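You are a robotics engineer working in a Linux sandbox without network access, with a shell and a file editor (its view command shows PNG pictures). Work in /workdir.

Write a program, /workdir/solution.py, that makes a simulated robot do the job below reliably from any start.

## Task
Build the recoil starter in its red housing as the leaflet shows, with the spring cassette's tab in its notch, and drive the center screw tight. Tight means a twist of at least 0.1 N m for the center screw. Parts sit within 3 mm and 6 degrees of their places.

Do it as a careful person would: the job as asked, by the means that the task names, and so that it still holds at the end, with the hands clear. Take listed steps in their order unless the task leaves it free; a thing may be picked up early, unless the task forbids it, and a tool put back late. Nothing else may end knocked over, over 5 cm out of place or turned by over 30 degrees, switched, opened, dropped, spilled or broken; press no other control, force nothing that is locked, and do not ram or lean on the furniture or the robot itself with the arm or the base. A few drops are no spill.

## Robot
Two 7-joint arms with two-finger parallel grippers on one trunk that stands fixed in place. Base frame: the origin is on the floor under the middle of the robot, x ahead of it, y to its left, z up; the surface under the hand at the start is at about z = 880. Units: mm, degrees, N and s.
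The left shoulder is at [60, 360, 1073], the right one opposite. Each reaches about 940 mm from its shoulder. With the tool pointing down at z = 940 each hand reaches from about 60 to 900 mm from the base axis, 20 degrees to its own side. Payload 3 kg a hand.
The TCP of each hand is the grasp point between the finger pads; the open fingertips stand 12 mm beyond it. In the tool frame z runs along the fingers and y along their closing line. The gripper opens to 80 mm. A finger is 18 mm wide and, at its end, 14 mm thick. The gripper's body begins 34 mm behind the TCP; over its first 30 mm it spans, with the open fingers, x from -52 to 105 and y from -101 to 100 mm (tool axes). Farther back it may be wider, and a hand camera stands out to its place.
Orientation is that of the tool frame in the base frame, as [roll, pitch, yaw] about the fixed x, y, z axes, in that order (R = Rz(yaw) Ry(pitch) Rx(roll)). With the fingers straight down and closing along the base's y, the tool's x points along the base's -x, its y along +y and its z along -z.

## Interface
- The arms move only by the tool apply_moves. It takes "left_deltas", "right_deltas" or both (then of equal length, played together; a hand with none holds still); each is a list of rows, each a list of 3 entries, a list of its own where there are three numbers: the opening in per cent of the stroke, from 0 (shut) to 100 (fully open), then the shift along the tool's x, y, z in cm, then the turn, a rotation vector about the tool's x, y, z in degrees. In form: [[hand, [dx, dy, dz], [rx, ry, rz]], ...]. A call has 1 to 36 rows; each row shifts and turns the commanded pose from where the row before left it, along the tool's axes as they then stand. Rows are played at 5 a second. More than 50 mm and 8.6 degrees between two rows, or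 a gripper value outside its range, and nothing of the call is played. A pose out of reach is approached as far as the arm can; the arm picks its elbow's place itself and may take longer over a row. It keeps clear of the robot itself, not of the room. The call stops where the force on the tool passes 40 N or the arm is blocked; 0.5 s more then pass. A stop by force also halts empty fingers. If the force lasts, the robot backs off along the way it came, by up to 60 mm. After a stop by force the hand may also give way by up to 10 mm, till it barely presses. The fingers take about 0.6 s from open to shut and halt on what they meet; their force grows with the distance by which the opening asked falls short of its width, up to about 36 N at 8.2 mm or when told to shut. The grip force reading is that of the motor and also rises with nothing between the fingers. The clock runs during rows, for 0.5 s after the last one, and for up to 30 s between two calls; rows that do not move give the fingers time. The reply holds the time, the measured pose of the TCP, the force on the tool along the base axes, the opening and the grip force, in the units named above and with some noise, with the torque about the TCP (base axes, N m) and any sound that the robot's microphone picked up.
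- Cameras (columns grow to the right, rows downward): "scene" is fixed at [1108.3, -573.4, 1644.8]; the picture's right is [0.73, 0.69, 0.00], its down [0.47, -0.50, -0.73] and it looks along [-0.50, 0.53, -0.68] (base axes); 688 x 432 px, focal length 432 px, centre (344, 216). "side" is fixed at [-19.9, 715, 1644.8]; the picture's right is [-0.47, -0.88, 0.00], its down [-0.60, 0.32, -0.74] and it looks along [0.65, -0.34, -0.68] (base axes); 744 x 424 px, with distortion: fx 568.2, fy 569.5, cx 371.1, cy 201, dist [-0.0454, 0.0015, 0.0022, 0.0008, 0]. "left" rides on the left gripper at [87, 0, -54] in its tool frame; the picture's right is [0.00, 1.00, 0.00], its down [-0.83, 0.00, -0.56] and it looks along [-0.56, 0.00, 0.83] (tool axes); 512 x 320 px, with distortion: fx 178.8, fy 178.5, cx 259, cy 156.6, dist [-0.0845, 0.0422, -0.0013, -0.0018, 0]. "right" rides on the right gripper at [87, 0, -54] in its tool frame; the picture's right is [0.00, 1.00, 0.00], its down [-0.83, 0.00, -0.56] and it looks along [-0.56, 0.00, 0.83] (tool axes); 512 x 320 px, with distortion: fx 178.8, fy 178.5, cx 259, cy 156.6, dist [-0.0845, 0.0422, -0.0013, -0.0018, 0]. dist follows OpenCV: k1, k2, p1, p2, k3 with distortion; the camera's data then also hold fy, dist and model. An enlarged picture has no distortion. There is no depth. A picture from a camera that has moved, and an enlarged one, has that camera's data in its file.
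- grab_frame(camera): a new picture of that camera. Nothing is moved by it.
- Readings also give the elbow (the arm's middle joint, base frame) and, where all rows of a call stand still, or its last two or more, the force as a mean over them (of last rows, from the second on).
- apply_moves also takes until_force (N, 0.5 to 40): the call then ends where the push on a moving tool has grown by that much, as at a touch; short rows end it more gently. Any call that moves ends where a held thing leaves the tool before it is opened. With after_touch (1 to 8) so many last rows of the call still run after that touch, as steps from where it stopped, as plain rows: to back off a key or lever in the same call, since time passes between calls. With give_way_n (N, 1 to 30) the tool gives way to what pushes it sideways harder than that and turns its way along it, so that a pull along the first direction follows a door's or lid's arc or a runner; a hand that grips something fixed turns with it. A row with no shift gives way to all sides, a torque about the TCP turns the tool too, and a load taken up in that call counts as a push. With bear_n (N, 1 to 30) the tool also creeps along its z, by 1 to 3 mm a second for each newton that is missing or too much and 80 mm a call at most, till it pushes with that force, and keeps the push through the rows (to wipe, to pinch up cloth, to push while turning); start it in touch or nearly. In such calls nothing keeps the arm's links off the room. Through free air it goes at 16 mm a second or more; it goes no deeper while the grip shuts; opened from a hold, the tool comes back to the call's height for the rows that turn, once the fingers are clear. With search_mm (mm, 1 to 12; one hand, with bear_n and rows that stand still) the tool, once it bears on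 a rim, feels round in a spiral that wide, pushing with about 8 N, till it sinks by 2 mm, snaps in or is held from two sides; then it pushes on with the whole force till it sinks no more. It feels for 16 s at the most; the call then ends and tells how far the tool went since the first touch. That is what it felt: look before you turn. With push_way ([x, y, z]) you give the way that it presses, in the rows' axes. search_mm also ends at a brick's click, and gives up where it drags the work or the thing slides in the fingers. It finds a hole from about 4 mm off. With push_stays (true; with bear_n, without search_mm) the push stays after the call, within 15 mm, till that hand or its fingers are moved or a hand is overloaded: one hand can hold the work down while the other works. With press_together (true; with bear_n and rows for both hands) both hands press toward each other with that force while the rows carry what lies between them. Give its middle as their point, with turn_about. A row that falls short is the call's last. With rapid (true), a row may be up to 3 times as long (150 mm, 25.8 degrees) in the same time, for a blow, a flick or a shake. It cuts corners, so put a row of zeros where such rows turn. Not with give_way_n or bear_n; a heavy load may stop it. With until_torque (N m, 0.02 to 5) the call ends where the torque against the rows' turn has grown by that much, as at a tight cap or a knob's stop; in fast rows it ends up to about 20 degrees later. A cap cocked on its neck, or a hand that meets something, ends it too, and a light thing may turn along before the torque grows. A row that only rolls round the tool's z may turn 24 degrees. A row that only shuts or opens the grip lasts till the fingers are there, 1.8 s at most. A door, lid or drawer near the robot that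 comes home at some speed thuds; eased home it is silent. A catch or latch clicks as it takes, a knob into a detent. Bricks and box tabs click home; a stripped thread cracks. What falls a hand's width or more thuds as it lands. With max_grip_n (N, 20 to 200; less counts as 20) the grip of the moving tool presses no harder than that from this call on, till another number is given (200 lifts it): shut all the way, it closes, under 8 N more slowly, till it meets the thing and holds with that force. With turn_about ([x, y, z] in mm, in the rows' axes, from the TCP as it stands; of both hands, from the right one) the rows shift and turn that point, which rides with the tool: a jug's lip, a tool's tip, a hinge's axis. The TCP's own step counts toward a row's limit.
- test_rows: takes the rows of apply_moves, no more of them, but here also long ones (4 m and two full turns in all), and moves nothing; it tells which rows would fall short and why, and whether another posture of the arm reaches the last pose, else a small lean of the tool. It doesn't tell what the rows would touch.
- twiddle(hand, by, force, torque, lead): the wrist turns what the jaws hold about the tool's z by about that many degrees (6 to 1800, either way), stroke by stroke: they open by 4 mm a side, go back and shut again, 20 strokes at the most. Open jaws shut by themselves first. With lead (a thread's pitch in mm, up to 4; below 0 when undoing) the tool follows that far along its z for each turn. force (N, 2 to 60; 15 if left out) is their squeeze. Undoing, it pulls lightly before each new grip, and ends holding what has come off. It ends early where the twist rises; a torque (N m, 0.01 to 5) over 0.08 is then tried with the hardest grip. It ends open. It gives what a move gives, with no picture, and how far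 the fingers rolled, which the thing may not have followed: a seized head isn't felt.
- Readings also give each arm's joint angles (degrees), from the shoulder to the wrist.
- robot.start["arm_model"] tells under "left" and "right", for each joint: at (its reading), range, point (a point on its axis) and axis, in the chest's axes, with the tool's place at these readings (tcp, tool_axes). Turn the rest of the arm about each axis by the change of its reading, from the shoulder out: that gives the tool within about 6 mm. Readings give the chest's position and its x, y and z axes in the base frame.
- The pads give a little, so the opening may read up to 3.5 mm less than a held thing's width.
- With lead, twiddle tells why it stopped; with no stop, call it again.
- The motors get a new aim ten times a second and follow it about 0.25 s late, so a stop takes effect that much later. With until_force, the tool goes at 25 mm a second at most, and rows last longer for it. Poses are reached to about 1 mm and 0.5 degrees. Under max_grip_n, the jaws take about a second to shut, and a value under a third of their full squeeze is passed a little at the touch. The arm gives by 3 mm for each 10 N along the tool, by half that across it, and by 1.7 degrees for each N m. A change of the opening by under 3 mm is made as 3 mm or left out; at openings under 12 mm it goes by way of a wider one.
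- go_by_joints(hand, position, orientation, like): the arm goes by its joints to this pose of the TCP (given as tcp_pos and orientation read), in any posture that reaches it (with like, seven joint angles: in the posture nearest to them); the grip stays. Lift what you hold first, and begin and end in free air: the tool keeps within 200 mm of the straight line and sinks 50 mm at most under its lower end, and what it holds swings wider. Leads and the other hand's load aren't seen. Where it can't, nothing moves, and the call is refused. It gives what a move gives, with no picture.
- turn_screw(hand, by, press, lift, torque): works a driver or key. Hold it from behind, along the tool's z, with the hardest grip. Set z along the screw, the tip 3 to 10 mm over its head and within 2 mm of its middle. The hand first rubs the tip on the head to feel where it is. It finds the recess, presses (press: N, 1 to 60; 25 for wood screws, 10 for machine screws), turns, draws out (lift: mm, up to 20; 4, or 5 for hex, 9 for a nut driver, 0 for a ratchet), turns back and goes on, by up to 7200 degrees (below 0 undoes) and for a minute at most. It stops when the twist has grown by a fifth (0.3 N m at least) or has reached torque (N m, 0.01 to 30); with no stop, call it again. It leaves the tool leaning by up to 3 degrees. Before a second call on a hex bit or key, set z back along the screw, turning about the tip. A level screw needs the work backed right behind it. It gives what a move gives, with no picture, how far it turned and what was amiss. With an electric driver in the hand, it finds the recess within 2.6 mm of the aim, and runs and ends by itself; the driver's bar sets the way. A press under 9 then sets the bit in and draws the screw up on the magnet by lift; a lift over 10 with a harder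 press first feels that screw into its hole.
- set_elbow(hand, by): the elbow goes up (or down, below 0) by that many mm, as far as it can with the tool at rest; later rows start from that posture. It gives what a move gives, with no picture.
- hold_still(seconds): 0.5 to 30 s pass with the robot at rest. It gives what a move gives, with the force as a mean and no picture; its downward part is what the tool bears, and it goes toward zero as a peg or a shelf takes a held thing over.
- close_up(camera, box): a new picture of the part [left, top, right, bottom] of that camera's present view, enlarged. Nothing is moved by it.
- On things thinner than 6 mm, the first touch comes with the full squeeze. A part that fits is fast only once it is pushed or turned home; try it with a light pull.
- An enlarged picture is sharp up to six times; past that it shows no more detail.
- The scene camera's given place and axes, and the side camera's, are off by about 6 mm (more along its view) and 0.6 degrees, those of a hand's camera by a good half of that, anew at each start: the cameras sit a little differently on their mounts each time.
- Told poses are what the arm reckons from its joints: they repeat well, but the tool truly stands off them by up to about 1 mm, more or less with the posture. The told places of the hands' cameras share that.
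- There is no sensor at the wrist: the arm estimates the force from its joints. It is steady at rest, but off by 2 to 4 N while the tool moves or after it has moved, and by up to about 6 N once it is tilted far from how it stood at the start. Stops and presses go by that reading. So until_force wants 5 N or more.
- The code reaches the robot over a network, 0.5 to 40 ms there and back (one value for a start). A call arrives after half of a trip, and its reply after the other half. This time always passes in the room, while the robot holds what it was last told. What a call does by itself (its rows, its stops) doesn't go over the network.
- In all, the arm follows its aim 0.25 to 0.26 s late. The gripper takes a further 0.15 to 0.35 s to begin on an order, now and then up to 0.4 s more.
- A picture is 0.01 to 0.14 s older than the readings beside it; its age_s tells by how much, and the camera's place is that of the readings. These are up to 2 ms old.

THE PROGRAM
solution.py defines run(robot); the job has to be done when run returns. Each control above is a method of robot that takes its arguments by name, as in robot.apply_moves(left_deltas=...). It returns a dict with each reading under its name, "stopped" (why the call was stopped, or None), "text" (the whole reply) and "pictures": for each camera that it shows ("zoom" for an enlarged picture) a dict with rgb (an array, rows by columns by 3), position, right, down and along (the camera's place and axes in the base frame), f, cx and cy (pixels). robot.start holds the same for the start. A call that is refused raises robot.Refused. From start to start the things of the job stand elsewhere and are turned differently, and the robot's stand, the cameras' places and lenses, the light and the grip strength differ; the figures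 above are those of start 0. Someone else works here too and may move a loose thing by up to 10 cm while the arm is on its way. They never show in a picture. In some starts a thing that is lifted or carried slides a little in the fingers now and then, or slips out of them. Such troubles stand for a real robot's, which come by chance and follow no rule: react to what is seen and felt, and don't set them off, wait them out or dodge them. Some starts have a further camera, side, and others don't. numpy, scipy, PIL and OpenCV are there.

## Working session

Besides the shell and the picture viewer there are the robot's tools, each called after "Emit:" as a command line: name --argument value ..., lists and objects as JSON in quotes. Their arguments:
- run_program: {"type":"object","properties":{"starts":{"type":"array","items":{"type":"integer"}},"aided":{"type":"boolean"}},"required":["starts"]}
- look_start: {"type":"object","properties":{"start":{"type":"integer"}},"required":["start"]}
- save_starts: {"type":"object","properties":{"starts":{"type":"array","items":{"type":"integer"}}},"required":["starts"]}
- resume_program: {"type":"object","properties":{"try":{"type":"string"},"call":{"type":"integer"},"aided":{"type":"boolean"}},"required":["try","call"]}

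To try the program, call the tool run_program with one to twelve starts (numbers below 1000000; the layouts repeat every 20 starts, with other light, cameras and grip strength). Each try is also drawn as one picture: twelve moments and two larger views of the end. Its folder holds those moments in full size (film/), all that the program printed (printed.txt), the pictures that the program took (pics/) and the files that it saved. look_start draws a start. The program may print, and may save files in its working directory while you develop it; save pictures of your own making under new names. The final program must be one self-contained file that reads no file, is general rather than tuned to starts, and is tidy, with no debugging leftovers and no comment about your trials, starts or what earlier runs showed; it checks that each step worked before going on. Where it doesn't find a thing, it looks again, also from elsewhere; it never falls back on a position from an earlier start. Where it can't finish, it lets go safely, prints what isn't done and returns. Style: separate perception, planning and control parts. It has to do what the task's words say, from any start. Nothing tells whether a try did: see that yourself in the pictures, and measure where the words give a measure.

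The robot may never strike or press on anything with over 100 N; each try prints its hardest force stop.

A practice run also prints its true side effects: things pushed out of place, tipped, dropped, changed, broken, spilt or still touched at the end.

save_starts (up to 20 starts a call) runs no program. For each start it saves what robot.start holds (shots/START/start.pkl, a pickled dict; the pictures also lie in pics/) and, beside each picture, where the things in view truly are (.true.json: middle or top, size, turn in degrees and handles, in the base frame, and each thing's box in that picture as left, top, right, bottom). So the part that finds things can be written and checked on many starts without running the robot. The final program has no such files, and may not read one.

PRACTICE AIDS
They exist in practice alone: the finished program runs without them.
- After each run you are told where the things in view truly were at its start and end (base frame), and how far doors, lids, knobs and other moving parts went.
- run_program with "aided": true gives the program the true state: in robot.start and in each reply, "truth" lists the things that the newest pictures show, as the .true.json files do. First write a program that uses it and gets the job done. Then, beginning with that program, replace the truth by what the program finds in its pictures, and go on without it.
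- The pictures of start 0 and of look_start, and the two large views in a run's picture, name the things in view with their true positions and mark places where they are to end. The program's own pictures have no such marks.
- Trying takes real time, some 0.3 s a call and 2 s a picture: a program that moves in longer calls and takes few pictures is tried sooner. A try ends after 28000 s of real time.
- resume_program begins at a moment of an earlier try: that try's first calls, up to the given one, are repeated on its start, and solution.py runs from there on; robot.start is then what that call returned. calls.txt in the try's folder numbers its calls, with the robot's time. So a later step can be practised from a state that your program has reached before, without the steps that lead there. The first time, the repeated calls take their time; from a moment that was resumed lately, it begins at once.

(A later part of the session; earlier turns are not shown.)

```bash
cd /workdir && cat dev/src/b_models.py
```

```text
# ---------------------------------------------------------------------------
# Models of the hand and of the parts
# ---------------------------------------------------------------------------

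FINGERTIP = 12.0
FULL_OPENING = 80.0
GENTLE_GRIP, FULL_GRIP = 20, 200
FINGER_AXES = pose(turn=np.full(3, 120 / np.sqrt(3)))  # has its z along the tool's x


def finger_shape(opening):
    """Both fingers at an opening, as the hand camera sees them, in FINGER_AXES."""
    solids, edges = [], []
    for side in (-1, 1):
        def at(x, outward, z):
            return side * (opening / 2 + outward), z, x

        for corners in ([(0, -5.3), (0, 9.8), (14.2, 9.8), (14.2, -5.3)], [(8.2, -5.3), (15, -5.3), (36, -34), (20, -34)]):
            solids.append(Prism([at(0, *corner)[:2] for corner in corners], -8.6, 8.6))
        for start, end, count in (((8.7, 9.39, -5.37), (8.7, 9.39, 8), 12),
                                  ((8.7, 14.32, -5.37), (8.7, 14.28, 8), 8),
                                  ((8.7, 2, 9.67), (8.7, 13, 9.89), 10),
                                  ((8.7, 1.5, -5.37), (8.7, 7.5, -5.37), 6),
                                  ((8.7, 8.01, -5.37), (-8.7, 8.01, -5.37), 10),
                                  ((-8.7, 1, -5.39), (-8.7, 7, -5.47), 8)):
            edges.append(line(at(*start), at(*end), count))
    return Shape(solids, edges)


def lattice(*values):
    return np.array(list(itertools.product(*values)), float)


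def finger_points(opening):
    """Points all over both fingers, in the tool frame."""
    layers = [(7, 0, 12, FINGERTIP), *((8.7, 0, 14, z) for z in (10, 5, 0, -5)),
              (9.4, 9, 19, -10), (10, 11, 24, -15), (10.5, 14, 29, -21), (11, 18, 34, -28)]
    one = np.vstack([lattice(np.linspace(-half, half, 5), np.linspace(inner, outer, 3), (z,))
                     for half, inner, outer, z in layers]) + Y * opening / 2
    return np.vstack([one, one * [1, -1, 1]])


PALM = Shape([box((-52, 52), (-100, 100), (-95, -34)), box((52, 105), (-30, 30), (-80, -38)), Round(60, -220, -95)])
PALM_POINTS = np.vstack([lattice(np.linspace(-52, 52, 7), np.linspace(-100, 100, 11), (-34,)),
                         lattice((70, 88, 105), (-30, 0, 30), (-40,)),
                         lattice((-54, 54), np.linspace(-100, 100, 7), (-44, -54, -64, -76, -90)),
                         lattice((0,), (-100, 100), (-49, -64)),
                         lattice((-60, 0, 60), (-60, 0, 60), (-110, -160, -210))])


EARS = {angle: heading(angle)[:2] * 81.9 for angle in (0, 120, 240)}
PULL_HANDLE = heading(60) * 105 + heading(150) * np.linspace(-25, 25, 9)[:, None] + 20 * UP


def housing_shape():
    """The origin is under the post, on the board; the notch faces -x."""
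    post = Round(7.9, 5, 47)
    pull = Prism((heading(60) * [[98], [113], [113], [98]] + heading(150) * [[-35], [-35], [35], [35]])[:, :2], 5, 32)
    solids = [Round(74.9, 0, 5), Round(74.9, 5, 33.9, 71.2), Round(32.5, 5, 8.85, 28.6), post, Round(5, 46, 51.8), pull]
    edges = [circle(74.9, 33.9, 60), circle(71.2, 33.9, 60, (-1, 1)), circle(4.3, 52.15, 16), circle(3.05, 52.15, 12, (-1, 1)),
             circle(28.56, 8.85, 24, (-1, 1), arc=(-165, 165)), circle(32.5, 8.85, 24, arc=(-165, 165))]
    for angle, centre in EARS.items():
        solids += [Round(9.9, 30, 33.75, centre=centre), Round(3.5, 0, 38, centre=centre)]
        edges.append(circle(9.9, 33.75, 14, centre=centre, arc=(angle - 100, angle + 100)))
    for angle in range(0, 360, 15):
        edges += [line(*(heading(angle + side) * [[41.96], [64.91]] + 5.45 * UP), 2) for side in (-3.24, 3.24)]
        edges += [circle(radius, 5.45, 1, (0, 1), arc=(angle - 1, angle + 1)) for radius in (41.96, 64.91)]
    return Shape(solids, edges, [(post, 8)])


def cassette_shape():
    """The tab points along -x."""
    case, tab = Round(27.9, 0, 9.4, 8.6), box((-37.4, -26), (-4.85, 4.85), (0, 7.8))
    edges = [circle(27.87, 9.7, 40), circle(27.87, 0, 30, (1, -1)), circle(25.16, 10.1, 50, (0, 1)),
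             circle(10.07, 10.1, 20, (0, 1)), upright(tab, 0, 3), upright(tab, 3, 3),
             outline(tab, tab.high, 1, 1.2, (0, 2, 3)), outline(tab, tab.low, -1, 1.2, (0, 2, 3))]
    return Shape([case, tab], edges, [(case, 4)])


PAWL_HOLE = np.array([8.16, 18.92])


def reel_shape():
    ribs = [box(side * np.array(x), side * np.array(y), (22.75, 26.8))
            for side in (-1, 1) for x, y in (((-1, 9.2), (-26.8, -24.6)), ((7, 12), (-13.3, -11.1)))]
    solids = [Round(57.9, 0, 13.3, 8.3), Round(28.9, 13.3, 22.75, 8.3), *ribs]
    edges = [circle(57.9, 13.3, 80), circle(28.9, 22.75, 40), circle(8.32, 22.75, 20, (-1, 1))]
    return Shape(solids, edges + [circle(3.64, 22.75, 20, (-1, 1), side * PAWL_HOLE) for side in (-1, 1)])


def collar_shape():
    tube = Round(11.44, 0, 9.3, 8.59)
    edges = [circle(10.94, 9.67, 32), circle(9.13, 9.67, 28, (-1, 1)), circle(11.44, 0.3, 32, (1, -1)), circle(8.59, 0.3, 24, (-1, -1))]
    return Shape([tube], edges, [(tube, 6)])


def pawl_shape(with_pin):
    """The origin is where the pin leaves the body; the blade points along x."""
    heel, pin = Round(4.6, 0, 9.05), Round(3.5, -6.75, 0)
    blade = Prism([(0, -4.6), (24.95, -4.35), (19, 3.5), (0, 4.6)], 0, 9.05)
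    edges = [upright(blade, 1, 6), upright(blade, 2, 4)]
    for z, side in ((0, -1), (9.05, 1)):
        edges += [circle(4.6, z, 10, (1, side), arc=(90, 270)), outline(blade, z, side, 1.9, (0, 1, 2))]
    if with_pin:
        return Shape([heel, blade, pin], edges + [circle(3.5, -6.75, 14, (1, -1))], [(heel, 6), (pin, 6)])
    return Shape([heel, blade], edges, [(heel, 6)])


def plate_shape():
    hub = Round(12.9, 2.5, 10.4, 3.9)
    edges = [circle(26.4, 2.5, 48, (0, 1)), circle(27, 1.9, 40, (1, 0)), circle(27, 0.3, 40, (1, -1)),
             circle(12.4, 11, 32, (0, 1)), circle(13, 10.4, 24, (1, 0)), circle(3.95, 11, 16, (-1, 1))]
    return Shape([Round(26.8, 0, 2), hub], edges, [(hub, 4)])


def screw_shape(with_shank):
    """The origin is at the tip."""
    head, shank = Round(5.38, 13.7, 17.3), Round(2.9, 0, 13.7)
    edges = [circle(4.39, 17.8, 24), circle(5.38, 13.7, 24, (1, -1))]
    if with_shank:
        return Shape([head, shank], edges + [circle(2.5, 0.1, 14, (1, -1))], [(head, 4), (shank, 10)])
    return Shape([head], edges, [(head, 4)])


def driver_shape():
    """The origin is at the tip; z runs up the shaft."""
    flanks = [(Round(2.9, 4, 14.7), 10), (Round(2.7, 14.7, 100), 16), (Round(12.5, 106, 124), 8),
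              (Round(15.3, 138, 146), 2), (Round(16.1, 156, 194), 14)]
    solids = [Round(2.4, 0.8, 100), Round(11.8, 101, 205), Round(15.3, 140, 200)]
    edges = [circle(1, 0.6, 6, (1, -1)), circle(2.6, 14.75, 8, (1, 0)), circle(12.1, 125.6, 20, (1, 0)), circle(15.9, 191.3, 24, (1, 0))]
    return Shape(solids, edges, flanks)


BOARD_THICKNESS = 9.0
# The board that the housing is pegged to, with its rack and the screwdriver's rails, in the housing's frame.
JOB_BOARD = Shape([box((-112, 112), (-345, 345), (-BOARD_THICKNESS, 0)), box((-18.5, 18.5), (-270.5, -129.5), (0, 13)),
                   box((-94, -91), (-204, -133), (0, 4.5)), box((-57, -54), (-204, -133), (0, 4.5))])
TABLE = Shape([box((-700, 700), (-1200, 1200), (-60, -BOARD_THICKNESS))])
# A hand also keeps from under the housing's ears, and from beyond the board's ends, where tall things may stand.
KEEP_OUT = Shape([*(Round(10, 0, 34, centre=centre) for centre in EARS.values()),
                  *(box((-200, 200), span, (20, 400)) for span in ((405, 600), (-600, -405)))])
# What is pushed about on the reel must not get over the gap round it.
REEL_GAP = Shape([Round(72, 5, 60, 56)])


# Colours are judged against the fingers' white, by the logarithms of red over
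# green, of green over blue and of green itself.

def red(redness, yellowness, lightness):
    return redness > 0.45


def green(redness, yellowness, lightness):
    return (redness < -0.15) & (yellowness > 0.12)


def yellow(redness, yellowness, lightness):
    return (yellowness > 0.27 + 1.05 * redness) & (redness > -0.06) & (redness < 0.5)


def deep_yellow(redness, yellowness, lightness):
    """Counts more, the deeper it is than the wood in a glare."""
    return yellow(redness, yellowness, lightness) * np.clip((yellowness - 1.05 * redness - 0.2) / 0.4, 0, 1)


def grey(redness, yellowness, lightness):
    return (np.abs(redness) < 0.13) & (np.abs(yellowness) < 0.16)


def silver(redness, yellowness, lightness):
    return grey(redness, yellowness, lightness) & (lightness > -0.6)


def cool_grey(redness, yellowness, lightness):
    """Counts more, the cooler it is than the wood in a glare."""
    return grey(redness, yellowness, lightness) * (lightness > -1) * np.exp(-10 * np.maximum(redness + yellowness, 0))


def ivory(redness, yellowness, lightness):
    return (redness > -0.03) & (redness < 0.16) & (yellowness > -0.02) & (yellowness < 0.22) & (lightness > -0.75)


def steel(redness, yellowness, lightness):
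    return (np.abs(redness) < 0.16) & (yellowness < 0.16)


def black(redness, yellowness, lightness):
    """Counts less where it glares."""
    return steel(redness, yellowness, lightness) * np.clip(-lightness / 0.5, 0, 1)


def bright_steel(redness, yellowness, lightness):
    """Counts more, the lighter and bluer it is than black plastic."""
    return steel(redness, yellowness, lightness) * np.exp(np.minimum(lightness - 3 * yellowness, 0))


def handle_colours(*tones):
    return green(*tones) | grey(*tones)


@dataclass(eq=False)
class Jaw:
    """A way to pinch a part."""
    point: tuple        # between the pads
    direction: tuple    # of closing; None is any across the part's axis
    width: float
    lean: float = 180   # how far the tool may lean from that axis
    cost: float = 0     # if it holds less well than another


@dataclass(eq=False)
class Part:
    """A kind of thing, and what the program knows about it."""
    name: str
    shape: Shape
    colour: object
    period: float        # it is the same after this turn about z; 0 if it is round
    rests: list          # its own directions that may point up when it lies about
    jaws: list = ()
    entry: float = 0     # how far it slides in its fit until it is seated
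    standing: Shape = None  # what shows of it when it stands upright, if that needs a hole
    mark: tuple = None   # colour, middle and radius of the patch by which it is spotted from afar

    def __post_init__(self):
        self.mark = self.mark or (self.colour, self.shape.middle, self.shape.radius)

    @property
    def grip(self):
        """A small part would shoot out of a hard grip if it slipped."""
        return GENTLE_GRIP if self.shape.radius < 30 else FULL_GRIP

    @property
    def bare_rests(self):
        """The rests that need no hole."""
        return self.rests[1:] if self.standing else self.rests

    def at_rest(self, frame):
        """What shows of the part when it rests in this pose."""
        return self.standing if self.standing and tilt_of(frame) < 10 else self.shape


HOUSING = Part('housing', housing_shape(), red, 360, [UP], mark=(red, (0, 0, 20), 75))
CASSETTE = Part('spring cassette', cassette_shape(), steel, 360, [UP, -UP],
                [Jaw((0, 0, 8), None, 56), Jaw((0, 0, 1.5), None, 56, cost=4)], 47, mark=(bright_steel, (0, 0, 8), 25))
REEL = Part('rope reel', reel_shape(), black, 180, [UP], [Jaw((0, 0, 20.5), None, 57.8)], 37)
COLLAR = Part('friction collar', collar_shape(), ivory, 0, [UP, X],
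              [Jaw((0, 0, 8), None, 22.9), Jaw((10, 0, 4.8), UP, 9.6)], 14)
PAWL = Part('pawl', pawl_shape(True), yellow, 360, [UP, Y, -Y, -UP],
            [Jaw((10.2, -2.1, 7), heading(-10), 30, 30), Jaw((14, 0, 4.5), UP, 9.1), Jaw((0, 0, -4.5), None, 7),
             Jaw((14, 0, 8), Y, 8.6, cost=8)], 8,
            pawl_shape(False), mark=(deep_yellow, (9, 0, 4), 10))
PLATE = Part('friction plate', plate_shape(), yellow, 0, [UP, -UP],
             [Jaw((0, 0, 9), None, 25.8), Jaw((0, 0, 1), None, 53.8, cost=4)], 4, mark=(deep_yellow, (0, 0, 5), 27))
SCREW = Part('center screw', screw_shape(True), silver, 0, [UP, X + 0.17 * UP, -UP],
             [Jaw((0, 0, 16), None, 10.8), Jaw((0, 0, 4), None, 6)], 8, screw_shape(False), mark=(cool_grey, (0, 0, 15), 6))
DRIVER = Part('screwdriver', driver_shape(), handle_colours, 0, [X + 0.05 * UP], [Jaw((0, 0, 168), None, 32.5)],
              mark=(green, (0, 0, 113), 12))

DRIVING_JAW = Jaw((0, 0, 168), None, 32.5, 50)

PLATE_TOP = 10.9
HEAD_UNDERSIDE, HEAD_TOP = 13.7, 17.8
PITCH = 1.0
```

```bash
cd /workdir && cat dev/drops.py dev/mkdrop.sh dev/hooks.py dev/resume.py dev/ev.sh dev/brief.sh; ls runs | tail -20
```

```text
DROP = {DROPS}
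LAST = {LAST}
ATTEMPTS = 25
_HOME = {}
_RNG = []
def _drop(b, arm, goal):
    item, rng = arm.hold.item, _RNG[0]
    DROP[item.part.name] -= 1
    src = _HOME.setdefault(id(item), arm.hold.source)
    share = rng.uniform(0.2, 1.0)
    if item.part in (PAWL, SCREW) and 0.55 < share < 0.85: share -= 0.35
    shape = item.part.shape
    end = goal @ inverse(arm.hold.frame)
    route = b.crew.reach(arm).route(arm.aim, end, b.bench.top + 10, placed(arm.hold.frame, shape.hull))
    tool = route[int(share * (len(route) - 2))]
    want = point_in(src, shape.middle) * (1 - share) + point_in(goal, shape.middle) * share + rng.normal(size=3) * 6
    tool = shifted(tool, (want - point_in(tool @ arm.hold.frame, shape.middle)) * [1, 1, 0])
    tool = shifted(tool, (b.bench.top + 12 - lowest(shape, tool @ arm.hold.frame)) * UP)
    b.crew.travel(arm, b.crew.reach(arm).within(tool))
    arm.release(arm.opening + 6)
    arm.shift(30 * UP)
    arm.gap = 0
    item.pose, item.whereabouts = None, origin(arm.pose)
    r = b.crew.body.call('close_up', camera='scene', box=[0, 0, 688, 432])
    note('DROPPED', item.part.name, [(t['centre'], t['yaw'], t['tilt']) for t in _STATE['truth'] if item.part.name.split()[-1] in t['name']])
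    raise Setback('(dropped on purpose)')
def _patch(name):
    old = getattr(Builder, name)
    def new(b, arm, goal):
        if DROP.get(arm.hold.item.part.name): _drop(b, arm, goal)
        return old(b, arm, goal)
    setattr(Builder, name, new)
_patch('insert'); _patch('stand_on_screw')
def _run(robot):
    b = Builder(robot)
    _RNG.append(np.random.default_rng(int(robot.start['pictures']['scene']['rgb'].sum()) % 100000))
    try:
        for name, step in b.steps():
            b.persist(step)
            note('DONE', name)
            if LAST in name: break
        print('built')
    except Unfinished as e:
        print('STOPPED', e)
    finally:
        b.withdraw()
#!/bin/bash
# usage: mkdrop.sh "{'rope reel':3}" reel
cd /workdir; sed "s/{DROPS}/$1/; s/{LAST}/'$2'/" dev/drops.py > /tmp/x.py; dev/build.sh dev/hooks.py /tmp/x.py


# ---- dev hooks ----
import pickle, time, traceback
np.set_printoptions(suppress=True, linewidth=190, precision=1)
LOG = []; EVENTS = []; _STATE = {'t': 0, 'n': 0}
def _v(T): return None if T is None else np.r_[origin(T), turn_of(T)].round(1).tolist()
def note(*a):
    line = f"[{_STATE['n']} {_STATE['t']:.0f}s] " + ' '.join(str(x) for x in a); EVENTS.append(line)
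def _wrap(owner, name, after):
    old = getattr(owner, name) if isinstance(owner, type) else owner[name]
    def new(*a, **k):
        t0 = time.process_time()
        r = old(*a, **k); after(r, time.process_time() - t0, *a, **k); return r
    if isinstance(owner, type): setattr(owner, name, new)
    else: owner[name] = new
def _call(r, dt, body, control, **k):
    _STATE['t'] = r.get('time_s', _STATE['t']); _STATE['n'] += 1
    extra = [l[:130] for l in r['text'].split('\n') if not l.startswith(('stops so far', 'left_', 'right_', 'chest', 'time_s', 'left joints', 'right joints'))]
    if extra and control != 'close_up': note('   !', control, extra)
    if control == 'close_up': _STATE['truth'] = [t for t in r.get('truth', []) if 'size' in t]
_wrap(Body, 'call', _call)
def _view(v, dt, arm, point, radius):
    import sys
    f = sys._getframe(2); tags = []
    while f and len(tags) < 8:
        if f.f_code.co_name not in ('new', '<listcomp>', 'views'): tags.append(f.f_code.co_name)
        f = f.f_back
    v.index = len(LOG)
    LOG.append(dict(jpg=cv2.imencode('.png', v.rgb.astype(np.uint8))[1], f=v.focal, centre=v.centre, camera=v.camera, white=v.white, tool=v.blinds[0][1] @ inverse(FINGER_AXES), opening=arm.opening,
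                    side=arm.side, tags=tags, truth=_STATE.get('truth'), n=_STATE['n'], point=point, held=arm.hold and (arm.hold.item.part.name, arm.hold.frame)))
_wrap(Arm, 'view', _view)
_NAMES = {id(s): p.name + k for p in (HOUSING, CASSETTE, REEL, COLLAR, PAWL, PLATE, SCREW, DRIVER) for s, k in ((p.shape, ''), (p.standing, '*')) if s}
FITS = []
def _fitnote(kind):
    def after(r, dt, what, *a, **k):
        import sys
        if kind == 'identify': a = a[1:]
        views, frame, others, *a = a
        if kind != 'identify' and sys._getframe(2).f_code.co_name in ('track', 'identify', 'respun', 'likeliest'): return
        name = what.name if isinstance(what, Part) else _NAMES[id(what)]
        FITS.append(dict(kind=kind, name=name, views=[v.index for v in views], frame=frame, others=[(_NAMES.get(id(s)), f) for s, f in others], args=() if kind == 'identify' else a, pose=r.pose, support=r.support, caller=sys._getframe(2).f_code.co_name))
        note(f'  #{len(FITS) - 1}', kind, name, sys._getframe(2).f_code.co_name, f'sup {r.support:.2f}', _v(r.pose), 'd', np.r_[origin(r.pose) - origin(frame), turn_of(r.pose @ inverse(frame))], f'{dt:.1f}s')
    return after
for _k in ('identify', 'track', 'refine'): _wrap(globals(), _k, _fitnote(_k))
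_wrap(globals(), 'guess', lambda r, dt, part, tidy, view, *a: note('  guess', part.name, getattr(view, 'index', 'scene'), [(origin(f).round().tolist(), round(float(tilt_of(f))), round(float(s), 2)) for f, s in r[:3]], f'{dt:.1f}s'))
_wrap(globals(), 'calibrate', lambda r, dt, *a: note('calibrate', f'sup {r[2]:.2f}', r[1], _v(inverse(a[2]) @ r[0]), f'{dt:.1f}s'))
_wrap(Arm, 'settle', lambda r, dt, arm, tool, point=FINGERTIP * UP: note('    settled', point_in(arm.pose, point) - point_in(tool, point), turn_of(arm.pose @ inverse(tool))))
_wrap(Arm, 'grip', lambda r, dt, arm, gap, **k: gap == 0 and note("    grip", arm.opening, arm.reading("finger_force")))
_wrap(Arm, 'play', lambda r, dt, arm, rows, *a, **k: 'bear_n' in k and note('    torque', arm.torque, 'yaw', azimuth(axis(arm.pose)).round(), 'tip', origin(arm.pose @ arm.hold.frame)))
_wrap(Builder, 'stroke', lambda r, dt, b, arm: note('STROKE', r, arm.torque, origin(arm.pose @ arm.hold.frame)))
_wrap(Builder, 'insert', lambda r, dt, b, arm, goal: note('INSERTED', arm.hold.item.part.name, origin(arm.pose @ arm.hold.frame) - origin(arm.hold.item.goal(arm.pose @ arm.hold.frame)), arm.reading('force')))
_wrap(Item, 'sits', lambda r, dt, item: item.base and note('SITS', item.part.name, r, _v(inverse(item.goal(item.pose)) @ item.pose)))
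_print = print
def print(*a): note('PRINT', *a); _print(f"[{_STATE['n']} {_STATE['t']:.0f}s]", *a)
_run = run
def run(robot):
    try: _run(robot)
    except Exception: note(traceback.format_exc()); _print(traceback.format_exc()[-900:])
    finally:
        pickle.dump(dict(views=LOG, fits=FITS), open('log.pkl', 'wb')); open('events.txt', 'w').write('\n'.join(EVENTS) + '\n')
def _tr(pl, item, r):
    if r is None: return None
    s = (r.side, r.width, _v(r.grasp), 'cost', round(float(r.cost), 1), 'goal', _v(r.goal), 'twist', pl.reach[r.side].twist(r.goal @ r.grasp).round())
    return s + (('ONWARD', _tr(pl, item, r.onward)) if r.onward else ())
for _k in ('delivery', 'homing', 'nudge', 'removal'): _wrap(Planner, _k, lambda r, dt, pl, item, *a, _k=_k: note(_k.upper(), item.part.name, _tr(pl, item, r), f'{dt:.1f}s'))
_wrap(Builder, 'pass_on', lambda r, dt, *a: note('PASSED', r.side, r.opening))
_wrap(Builder, 'take', lambda r, dt, b, item, plan: note('TAKEN', item.part.name, r.side, np.round(r.reading('joint angles')), 'tilt', tilt_of(r.hold.source).round()))
_print0 = print
def print(*a):
    if 'on purpose' in str(a): note('PRINT', *a)
    else: _print0(*a)
_wrap(Builder, 'fetch', lambda r, dt, b, item, planning: item.part is DRIVER and note('FETCHED', _tr(b.planner, item, r[1])))

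def _shim(robot):
    robot.start.setdefault('arm_model', {'left': {'at': [18.69, -1.62, 4.9, 103.55, 0.19, 78.13, 23.4], 'range': [[-164.0, 164.0], [-99.0, 99.0], [-164.0, 164.0], [6.0, 174.0], [-164.0, 164.0], [-33.0, 179.0], [-209.0, 119.0]], 'point': [[60.0, 360.0, 0.0], [60.0, 360.0, 0.0], [51.5, 362.9, 315.9], [127.1, 329.9, 318.2], [487.1, 172.7, 319.5], [487.1, 172.7, 319.5], [567.6, 137.5, 212.4]], 'axis': [[0.0, 0.0, -1.0], [0.3204, 0.9473, 0.0], [0.0268, -0.0091, -0.9996], [0.4001, 0.9165, 0.0024], [-0.8969, 0.391, 0.2068], [0.3995, 0.9167, -0.0008], [0.0013, 0.0003, 1.0]], 'slides': [False, False, False, False, False, False, False], 'tcp': [567.4, 137.5, 112.4], 'tool_axes': [[-1.0, 0.0024, 0.0013], [0.0024, 1.0, -0.0003], [-0.0013, -0.0003, -1.0]]}, 'right': {'at': [1.8, -25.22, 4.46, 129.06, 1.95, 76.1, 5.28], 'range': [[-164.0, 164.0], [-99.0, 99.0], [-164.0, 164.0], [6.0, 174.0], [-164.0, 164.0], [-33.0, 179.0], [-209.0, 119.0]], 'point': [[60.0, -360.0, 0.0], [60.0, -360.0, 0.0], [-74.6, -364.2, 285.9], [-0.4, -355.5, 320.9], [390.2, -316.0, 308.7], [390.2, -316.0, 308.7], [477.8, -307.7, 201.7]], 'axis': [[0.0, 0.0, 1.0], [-0.0314, 0.9995, 0.0], [-0.4259, -0.0134, 0.9047], [-0.1016, 0.9943, -0.0331], [0.9665, 0.0908, -0.2402], [-0.0935, 0.9956, 0.0], [0.0, 0.0, -1.0]], 'slides': [False, False, False, False, False, False, False], 'tcp': [477.8, -307.8, 101.7], 'tool_axes': [[-1.0, -0.0015, 0.0], [-0.0015, 1.0, 0.0], [0.0, 0.0, -1.0]]}})
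    robot.start.setdefault('pictures', {})
    for c in ('left', 'right', 'scene'):
        if c not in robot.start['pictures']: robot.start['pictures'][c] = robot.grab_frame(camera=c)['pictures'][c]
_hooked = run
def run(robot):
    _shim(robot); _hooked(robot)
ev () 
{ 
    awk -F'[[ ]' -v a=$2 -v b=$3 '$2>=a && $2<=b' runs/$1/events.txt | sed -E 's/stopped in row ([0-9]+) \((left|right) hand\): the force on the tool changed.*/touch row \1/; s/ +/ /g' | cut -c1-170
}
#!/bin/bash
# usage: brief.sh RUN : events after each drop, in short
awk '/DROPPED|PRINT/{f=1} f' /workdir/runs/$1/events.txt | grep -E "DROPPED|PRINT|PASSED|DELIVERY|HOMING|NUDGE|REMOVAL|DONE|Traceback|Error|SITS.*False|STROKE${3:+|$3}" | grep -v "on purpose" | sed -E "s/np.float64//g; s/'starter pawl', //g; s/\[[-0-9., ]{25,}\]//g; s/ +/ /g; s/Trying again: //; s/ , / /g; s/'goal', ,? ?'twist', //g; s/'//g; s/^\[([0-9]+) [0-9]+s\]/\1/; s/spring |rope |friction |center //g" | cut -c1-${2:-150}
033_start30
033_start31
033_start32
034_start19
035_start19
036_start19
037_start30
038_start30
039_start30
040_start19
040_start30
040_start33
040_start34
040_start35
040_start36
041_start108
041_start109
041_start110
041_start111
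042_start111
```

```bash
cd /workdir && cat dev/src/c_vision.py
```

```text
# ---------------------------------------------------------------------------
# Perception: pictures in, poses out
# ---------------------------------------------------------------------------

def camera_pose(picture):
    """A picture's told camera pose: x to the right, y down, z along the view."""
    axes = np.column_stack([picture['right'], picture['down'], picture['along']])
    return pose(picture['position'], Rotation.from_matrix(axes).as_rotvec(degrees=True))


class View:
    """An undistorted picture, where it was taken from, and what stood in the way."""

    def __init__(self, picture, camera, white=None, blinds=()):
        self.rgb = picture['rgb'].astype(np.float32)
        self.focal, self.centre = picture['f'], np.array([picture['cx'], picture['cy']])
        self.size = np.array(self.rgb.shape[1::-1])
        self.camera, self.white, self.blinds = camera, white, list(blinds)
        self.tone = cv2.GaussianBlur(np.log(self.rgb + 25), (0, 0), 0.8)
        self.maps = {}

    @property
    def eye(self):
        return origin(self.camera)

    def pixels(self, points):
        local = (points - self.eye) @ self.camera[:3, :3]
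        return self.centre + self.focal * local[..., :2] / np.maximum(local[..., 2:], 1)

    def rays(self, pixels):
        flat = (np.asarray(pixels, float) - self.centre) / self.focal
        return np.concatenate([flat, 1 + 0 * flat[..., :1]], -1) @ self.camera[:3, :3].T

    def on_level(self, pixels, height):
        """The points at this height that the pixels show."""
        rays = self.rays(pixels)
        return self.eye + rays * ((height - self.eye[2]) / np.minimum(rays[..., 2], -0.05))[..., None]

    def scale(self, point):
        """Pixels per mm at a point."""
        return self.focal / max((point - self.eye) @ axis(self.camera), 20)

    def within(self, pixels, border=2):
        return np.all((pixels > border) & (pixels < self.size - border), -1)

    def lookup(self, image, pixels):
        cells = np.clip(pixels, 0, self.size - 1).astype(int)
        return image[cells[..., 1], cells[..., 0]]

    def unblocked(self, points, others=()):
        """Which points neither the fingers nor these other things hide."""
        free = np.ones(len(points), bool)
        for shape, frame in [*self.blinds, *others]:
            back = inverse(frame)
            free &= ~shape.hides(placed(back, points), point_in(back, self.eye))
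        return free

    def open_map(self):
        """The pixels that the fingers leave free."""
        if 'open' not in self.maps:
            image = np.ones(self.rgb.shape[:2], np.uint8)
            for shape, frame in self.blinds:
                for solid in shape.solids:
                    corners = [[*xy, z] for xy in solid.corners for z in (solid.low, solid.high)]
                    cv2.fillConvexPoly(image, cv2.convexHull(self.pixels(placed(frame, corners)).astype(np.int32)), 0)
            self.maps['open'] = cv2.erode(image, np.ones((5, 5), np.uint8)) > 0
        return self.maps['open']

    def edge_map(self, blur):
        """Per pixel, how sure an edge is there, as a vector at twice the angle of its normal."""
        blur = 2 ** round(np.log2(max(blur, 1)))
        if blur not in self.maps:
            tone = cv2.GaussianBlur(self.tone, (0, 0), blur / 2) if blur > 1 else self.tone
            du, dv = (cv2.Sobel(tone, cv2.CV_32F, *order) * (blur + 1) / 8 for order in ((1, 0), (0, 1)))
            double = np.dstack([np.sum(du * du - dv * dv, 2), np.sum(2 * du * dv, 2)])
            strength = np.sqrt(length(double))[..., None]
            sure = unit(double) * strength / (strength + 0.09)
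            self.maps[blur] = cv2.GaussianBlur(sure, (0, 0), blur / 3)
        return self.maps[blur]

    def colour_map(self, colour):
        """Per pixel, whether it may belong to a thing of this colour."""
        if colour not in self.maps:
            red, green, blue = np.moveaxis(np.log((cv2.GaussianBlur(self.rgb, (0, 0), 1) + 8) / self.white), 2, 0)
            self.maps[colour] = (colour(red - green, green - blue, green) * self.open_map()).astype(np.float32)
        return self.maps[colour]

    def patch_map(self, colour, radius):
        """Per pixel, by how much more of the colour lies within this many pixels than round about."""
        shrink = min(1.0, 6 / radius)
        image = cv2.resize(self.colour_map(colour), None, fx=shrink, fy=shrink, interpolation=cv2.INTER_AREA)
        inner, outer = (cv2.GaussianBlur(image, (0, 0), radius * shrink * share) for share in (0.6, 1.6))
        return cv2.resize(inner - outer, self.size, interpolation=cv2.INTER_CUBIC)

    def nearest_edges(self, pixels, normals, reach):
        """Along each normal, the offset to the likeliest edge, and that edge's weight."""
        steps = np.arange(-reach - 1, reach + 1.01, 0.5)
        across = pixels[:, None] + steps[:, None] * normals[:, None] - 0.5
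        along = normals[:, None, ::-1] * [1, -1]
        profile = np.mean([cv2.remap(self.tone, (across + k * along).astype(np.float32), None, cv2.INTER_LINEAR,
                                     borderMode=cv2.BORDER_REPLICATE) for k in (-1.5, 0, 1.5)], 0)
        slope = length(profile[:, 2:] - profile[:, :-2])
        before, here, after = slope[:, :-2], slope[:, 1:-1], slope[:, 2:]
        steps = steps[2:-2]
        merit = np.sqrt(here) * ((here >= after) & (here > before)) * np.exp(-(steps / reach) ** 2)
        best = merit.argmax(1)
        before, here, after = (values[np.arange(len(best)), best] for values in (before, here, after))
        offsets = steps[best] + np.clip((before - after) / np.minimum(before - 2 * here + after, -1e-9), -1, 1) / 4
        return offsets, (merit.max(1) > 0.1) * np.minimum(1, here / 0.06)


def likeness(shape, frames, view, blur, colour=None, stride=1):
    """How well the shape, at each of many poses, lies on a view's edges and colours: 0 to 1."""
    eyes = np.einsum('nij,ni->nj', frames[:, :3, :3], view.eye - origin(frames))
    points, tangents, facing = shape.contours(eyes, stride)
    pixels = view.pixels(placed(frames, points))
    du, dv = np.moveaxis(unit(view.pixels(placed(frames, points + 0.1 * tangents)) - pixels), -1, 0)
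    edge = view.lookup(view.edge_map(blur * view.scale(origin(frames).mean(0))), pixels)
    agreement = np.maximum(edge[..., 0] * (dv * dv - du * du) - edge[..., 1] * 2 * du * dv, -0.1)
    shown = view.within(pixels) & view.lookup(view.open_map(), pixels)
    score = np.sum(facing * np.where(shown, agreement, 0.15), 1) / np.maximum(facing.sum(1), 1)
    if colour:
        pixels = view.pixels(placed(frames, shape.core))
        shown = view.within(pixels) & view.lookup(view.open_map(), pixels)
        score *= 0.2 + 0.8 * np.where(shown, view.lookup(view.colour_map(colour), pixels), 0.6).mean(1)
    return score


def climb(shape, frames, views, spread, colour=None, rounds=6, crowd=400):
    """Random search from these poses for the likest one.

    The spread gives the first steps: shifts along and turns about the base axes.
    Returns the pose and its likeness.
    """
    random = np.random.default_rng(1)
    spread = np.array(spread, float)
    for step in np.geomspace(1, min(0.15, 0.5 / spread[0]), rounds):
        parents = frames[random.integers(len(frames), size=crowd)]
        change = random.normal(size=(crowd, 6)) * spread * step
        middles = point_in(parents, shape.middle)
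        frames = np.vstack([frames, pose(middles + change[:, :3], change[:, 3:]) @ shifted(parents, -middles)])
        blur = max(spread[0] * step * 0.8, 0.35)
        scores = np.mean([likeness(shape, frames, view, blur, colour, 2) for view in views], 0)
        frames = frames[np.argsort(-scores)[:crowd // 20]]
    return frames[0], scores.max()


@dataclass(order=True)
class Fit:
    """A fitted pose, and the share of the expected contours that were found on it."""
    pose: np.ndarray = field(compare=False)
    support: float


def visible_contours(shape, frame, view, others):
    eye = point_in(inverse(frame), view.eye)
    points, tangents, facing = (piece[0] for piece in shape.contours(eye[None]))
    points, tangents = points[facing], tangents[facing] @ frame[:3, :3].T
    world = placed(frame, points)
    keep = view.within(view.pixels(world), 4) & ~shape.hides(points, eye) & view.unblocked(world, others)
    return points[keep], unit(view.pixels(world + 0.1 * tangents) - view.pixels(world))[keep, ::-1] * [1, -1]


def fit(sights, frame, slack, others, reaches, pivot):
    """Draws a pose onto the edges in some views.

    The sights are pairs of shape and view.  The slack is how far the pose may
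    be from the given one, along and about the shape's own axes at the pivot.
    """
    anchor = inverse(frame @ pose(pivot))
    slack = np.maximum(slack, 1e-3)
    misses, weights = np.zeros(0), np.zeros(0)
    for reach in reaches:
        targets = []
        for shape, view in sights:
            points, normals = visible_contours(shape, frame, view, others)
            if len(points):
                pixels = view.pixels(placed(frame, points))
                span = max(2, round(reach * view.scale(point_in(frame, shape.middle))))
                offsets, weight = view.nearest_edges(pixels, normals, span)
                targets.append((view, points, normals, np.sum(pixels * normals, 1) + offsets, weight, span))
        for _ in range(4 if targets else 0):
            slopes, misses, weights, robust = [], [], [], []
            for view, points, normals, target, weight, span in targets:
                world = placed(frame, points)
                pixels = view.pixels(world)
                pull = np.column_stack([normals * view.focal, -np.sum(normals * (pixels - view.centre), 1)])
                pull = pull @ view.camera[:3, :3].T @ frame[:3, :3] / ((world - view.eye) @ axis(view.camera))[:, None]
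                slopes.append(np.hstack([pull, np.radians(np.cross(points - pivot, pull))]))
                misses.append(target - np.sum(pixels * normals, 1))
                weights.append(weight)
                robust.append(weight / (1 + (misses[-1] / max(0.6, span / 4)) ** 2))
            slopes, misses, weights, robust = map(np.concatenate, (slopes, misses, weights, robust))
            away = anchor @ frame @ pose(pivot)
            away = np.r_[origin(away), turn_of(away)]
            trust = robust / 2
            step = np.linalg.solve(slopes.T * trust @ slopes + np.diag(slack ** -2.0),
                                   slopes.T @ (trust * misses) - away / slack ** 2)
            frame = frame @ pose(step[:3] + pivot, step[3:]) @ pose(-np.asarray(pivot))
    return Fit(frame, np.sum(weights * (np.abs(misses) < 1.2)) / max(len(misses), 25))


def calibrate(pictures, openings, told_mount):
    """A hand camera's true pose on the tool and its white, from pictures of the fingers."""
    sights = [(finger_shape(opening), View(picture, told_mount)) for picture, opening in zip(pictures, openings)]
    frames = pose(lattice(*[np.arange(-12, 13)] * 3)) @ FINGER_AXES
    frame = frames[np.argmax(sum(likeness(shape, frames, view, 1, stride=2) for shape, view in sights))]
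    found = fit(sights, frame, [5, 5, 5, 0.35, 0.35, 0.35], [], (1, 0.6, 0.4, 0.3, 0.3),
                point_in(inverse(frame), origin(told_mount)))
    view, backs = sights[-1][1], lattice(np.array([-1, 1]) * (openings[-1] / 2 + 11.8), range(-3, 8), (8.7,))
    white = np.median(view.lookup(view.rgb, view.pixels(placed(found.pose, backs))), 0) + 8
    return FINGER_AXES @ inverse(found.pose) @ told_mount, white, found.support


def patches(part, view, level):
    """The pixels about which the part's colour gathers at the part's size, strongest first."""
    colour, _, radius = part.mark
    size = radius * view.scale(view.on_level(view.size / 2, level))
    mass = view.patch_map(colour, size)
    rows, columns = np.nonzero((mass > 0.05) & (mass >= cv2.dilate(mass, np.ones((int(size * 0.8) * 2 + 1,) * 2))))
    order = np.argsort(-mass[rows, columns])
    return np.column_stack([columns, rows])[order] + 0.5


def postures(part, tidy):
    """The ways the part may lie: the shape that shows, many poses with its mark at the origin, and how loose the tilt is.

    A tidy part is level on its first rest.  Else it is on any of them, or leans from there, or has tumbled any way.
    """
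    random, centred, ways = np.random.default_rng(2), pose(-np.asarray(part.mark[1])), []
    for rest in part.rests:
        frame = pose(turn=swing(unit(rest), UP)) @ centred
        alike = part.period == 0 and abs(rest[2]) == 1
        ways.append((part.at_rest(frame), frame[None] if alike else spun(np.arange(0, 360, 5)) @ frame, 0))
        leans = pose(turn=random.normal(size=(300, 3)) * [18, 18, 0])
        ways.append((part.at_rest(frame), leans @ spun(random.uniform(0, 360, 300)) @ frame, 8))
    tumbles = pose(turn=Rotation.from_quat(random.normal(size=(1500, 4))).as_rotvec(degrees=True))
    return ways[:1] if tidy else [*ways, (part.shape, tumbles @ centred, 12)]


def unlikeliness(part, frame, tilt):
    """A thing is taken to lean, and even more to be upside down, only on clear evidence."""
    return (0.1 if part.shape.radius < 20 else 0.05) * (tilt > 0) + 0.25 * (tilt_of(frame) > 135)


def clashes(part, frame, others):
    """Whether the part in this pose would be inside one of the other things."""
    return np.mean(gaps(placed(frame, part.at_rest(frame).core), others) < 0) > 0.3


def oddness(part, frame, things):
    """Grows where the part in this pose would lie inside the things, or where they would not bear it."""
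    if not things:
        return 0.0
    hull = placed(frame, part.shape.hull)
    bearing = hull[gaps(hull, things) < 5] - placed(frame, part.shape.core).mean(0)
    overhang = -np.max(bearing @ heading(np.arange(0, 360, 30)).T, 0, initial=-30).min()
    overlap = -gaps(placed(frame, part.at_rest(frame).hull), things).min()
    return np.clip((overlap - 2) / 30, 0, 0.25) + np.clip((overhang - 5) / 100, 0, 0.1)


def guess(part, tidy, view, table, others, ground):
    """Poses at which a wide view may show the part, each with its likeness, best first."""
    guesses = []
    stray = max(2.0, part.mark[2] / 5)
    twins = [point_in(frame, part.mark[1]) for shape, frame in others if shape is part.shape]
    for pixel in patches(part, view, table + 10)[:30 if tidy else 12]:
        on_twin = any(length(view.pixels(twin) - pixel) < 0.7 * part.mark[2] * view.scale(twin) for twin in twins)
        if on_twin or tidy and not view.unblocked(view.on_level(pixel[None], table + 10), others):
            continue
        ray = view.on_level(pixel, np.linspace(table + 80, table, 41))
        beneath = ray[np.argmin(np.r_[view.unblocked(ray, others + ground)[:-1], False]), 2]
        lifts = np.arange(-10 * bool(part.standing), np.clip(table + 65 - beneath, 1, part.shape.radius), 10) if others else [0]
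        found = []
        for shape, frames, tilt in postures(part, tidy):
            heights = beneath - placed(frames, part.shape.hull[::4])[..., 2].min(1)
            frames = np.vstack([shifted(frames, view.on_level(pixel, heights + lift)) for lift in lifts])
            frame, score = climb(shape, frames, [view], [stray, stray, 5, tilt, tilt, 10], part.colour)
            found.append((frame, score - unlikeliness(part, frame, tilt) - 0.15 * clashes(part, frame, others)))
        guesses.append(max(found, key=lambda pair: pair[1]))
    return sorted(guesses, key=lambda pair: -pair[1])


def refine(shape, views, frame, others, slack):
    """Fits a shape that is near this pose; the slack is for shift, height, tilt and spin."""
    shift, height, tilt, spin = slack
    return fit([(shape, view) for view in views], frame, [shift, shift, height, tilt, tilt, spin], others,
               (1.5, 1.0, 0.6, 0.4), shape.middle)


def track(shape, views, frame, others, slack):
    """Follows a shape that is expected at this pose but may have moved by a few times the slack.

    A farther pose, and then a spun one, must each be clearly better to be believed.
    """
    shift, height, tilt, spin = slack
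    far, _ = climb(shape, frame[None], views, np.array([shift, shift, height, tilt, tilt, spin]) * 1.5)
    straight = moved_to(turned(frame, swing(axis(frame), axis(far)), origin(frame)), origin(far))
    best = refine(shape, views, frame, others, slack)
    for start in (straight, far) if spin else (straight,):
        found = refine(shape, views, start, others, slack)
        best = found if found.support > best.support + 0.04 else best
    return best


def align(views, shape, frame, others, slack=1.5):
    """Moves the cameras of views from one place, so that they show the shape at just this pose."""
    found = track(shape, views, frame, others, (slack, slack, 0.3, 0.5))
    for view in views if found.support > 0.4 else ():
        view.camera = frame @ inverse(found.pose) @ view.camera


def respun(part, views, found, others):
    """Checks a fit's spin, which only small features may show, against all others."""
    if not part.period:
        return found
    shape, pivot = part.at_rest(found.pose), np.asarray(part.mark[1], float)
    frames = found.pose @ pose(pivot) @ spun(np.arange(9, part.period - 8, 1.5)) @ pose(-pivot)
    start = frames[np.argmax(sum(likeness(shape, frames, view, 0.8) for view in views))]
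    start, _ = climb(shape, start[None], views, [1.5, 1.5, 1.5, 0, 0, 3], rounds=4, crowd=200)
    other = refine(shape, views, start, others, (2, 2, 0.5, 4))
    gain = np.mean([np.diff(likeness(shape, np.stack([found.pose, other.pose]), view, 0.8)) for view in views])
    return other if other.support + gain > found.support + 0.03 else found


def unspun(part, frame):
    """Of a round part's equivalent poses, the one with its x uppermost, or ahead when it is upright."""
    if part.period:
        return frame
    return frame @ spun(azimuth((UP if 20 < tilt_of(frame) < 160 else X) @ frame[:3, :3]))


def awry(part, frame):
    """By how many degrees the part is off all ways in which it rests on a level top."""
    return min(angle_between(UP @ unspun(part, frame)[:3, :3], rest) for rest in part.rests)


def triangulated(part, views, mark):
    """The point near the mark at which the part's colour gathers in all views."""
    colour, _, radius = part.mark
    points = mark + lattice(*[np.arange(-20, 21, 2.5)] * 3)
    masses = [view.lookup(view.patch_map(colour, radius * view.scale(mark)), view.pixels(points)) for view in views]
    return points[np.argmax(np.sum(masses, 0))]


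def likeliest(part, tidy, views, frame, others, ground):
    """The best fit of a part, in any posture, near this pose; and its merit."""
    mark = point_in(frame, part.mark[1])
    marks = [*(mark + unit(mark - views[0].eye) * np.linspace(-20, 20, 7)[:, None]), triangulated(part, views, mark)]
    stray = max(2.5, part.mark[2] / 8)
    results = []
    for shape, frames, tilt in postures(part, tidy) + [(part.shape, shifted(frame, -mark)[None], 12)] * (not tidy):
        frames = np.vstack([shifted(frames, point) for point in marks])
        start, score = climb(shape, frames, views, [stray, stray, stray, tilt, tilt, 10], part.colour, 7, 600)
        spin = 5 * (part.period > 0 or tilt_of(start) > 10)
        found = refine(part.at_rest(start), views, start, others, (3, 3, tilt + 0.2, spin))
        drawback = unlikeliness(part, start, tilt) + 2 * oddness(part, found.pose, others + ground)
        results.append((found, found.support + score - drawback))
    return max(results, key=lambda result: result[1])


def identify(part, tidy, views, frame, others, ground):
    """The pose of a part that lies about there, from enlarged views.

    Half of its support is the likeness, and a part in an odd pose gets less.  The
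    arm's own error differs a little from view to view, so each view is judged by itself.
    """
    results = [likeliest(part, tidy, views, frame, others, ground)]
    while len(results) < 3 and results[-1][0].support < 0.7:
        results.append(likeliest(part, tidy, views, results[-1][0].pose, others, ground))
    frame = respun(part, views, max(results, key=lambda result: result[1])[0], others).pose
    shape, marks = part.at_rest(frame), []
    for view in views:
        found = track(shape, [view], frame, others, (1, 1, 0.5, 0.5))
        marks += [found.support, *likeness(shape, found.pose[None], view, 0.35, part.colour)]
    return Fit(unspun(part, frame), np.mean(marks) - min(awry(part, frame), 20) / 250 - oddness(part, frame, others + ground))


def oriented_housing(views, frame):
    """Of the housing's three like-looking poses, the one with its black pull handle in place."""
    frames = frame @ spun([0, 120, 240])
    dark = sum(view.lookup(view.colour_map(black), view.pixels(placed(frames, PULL_HANDLE))).mean(1) for view in views)
    return frames[np.argmax(dark)]
```

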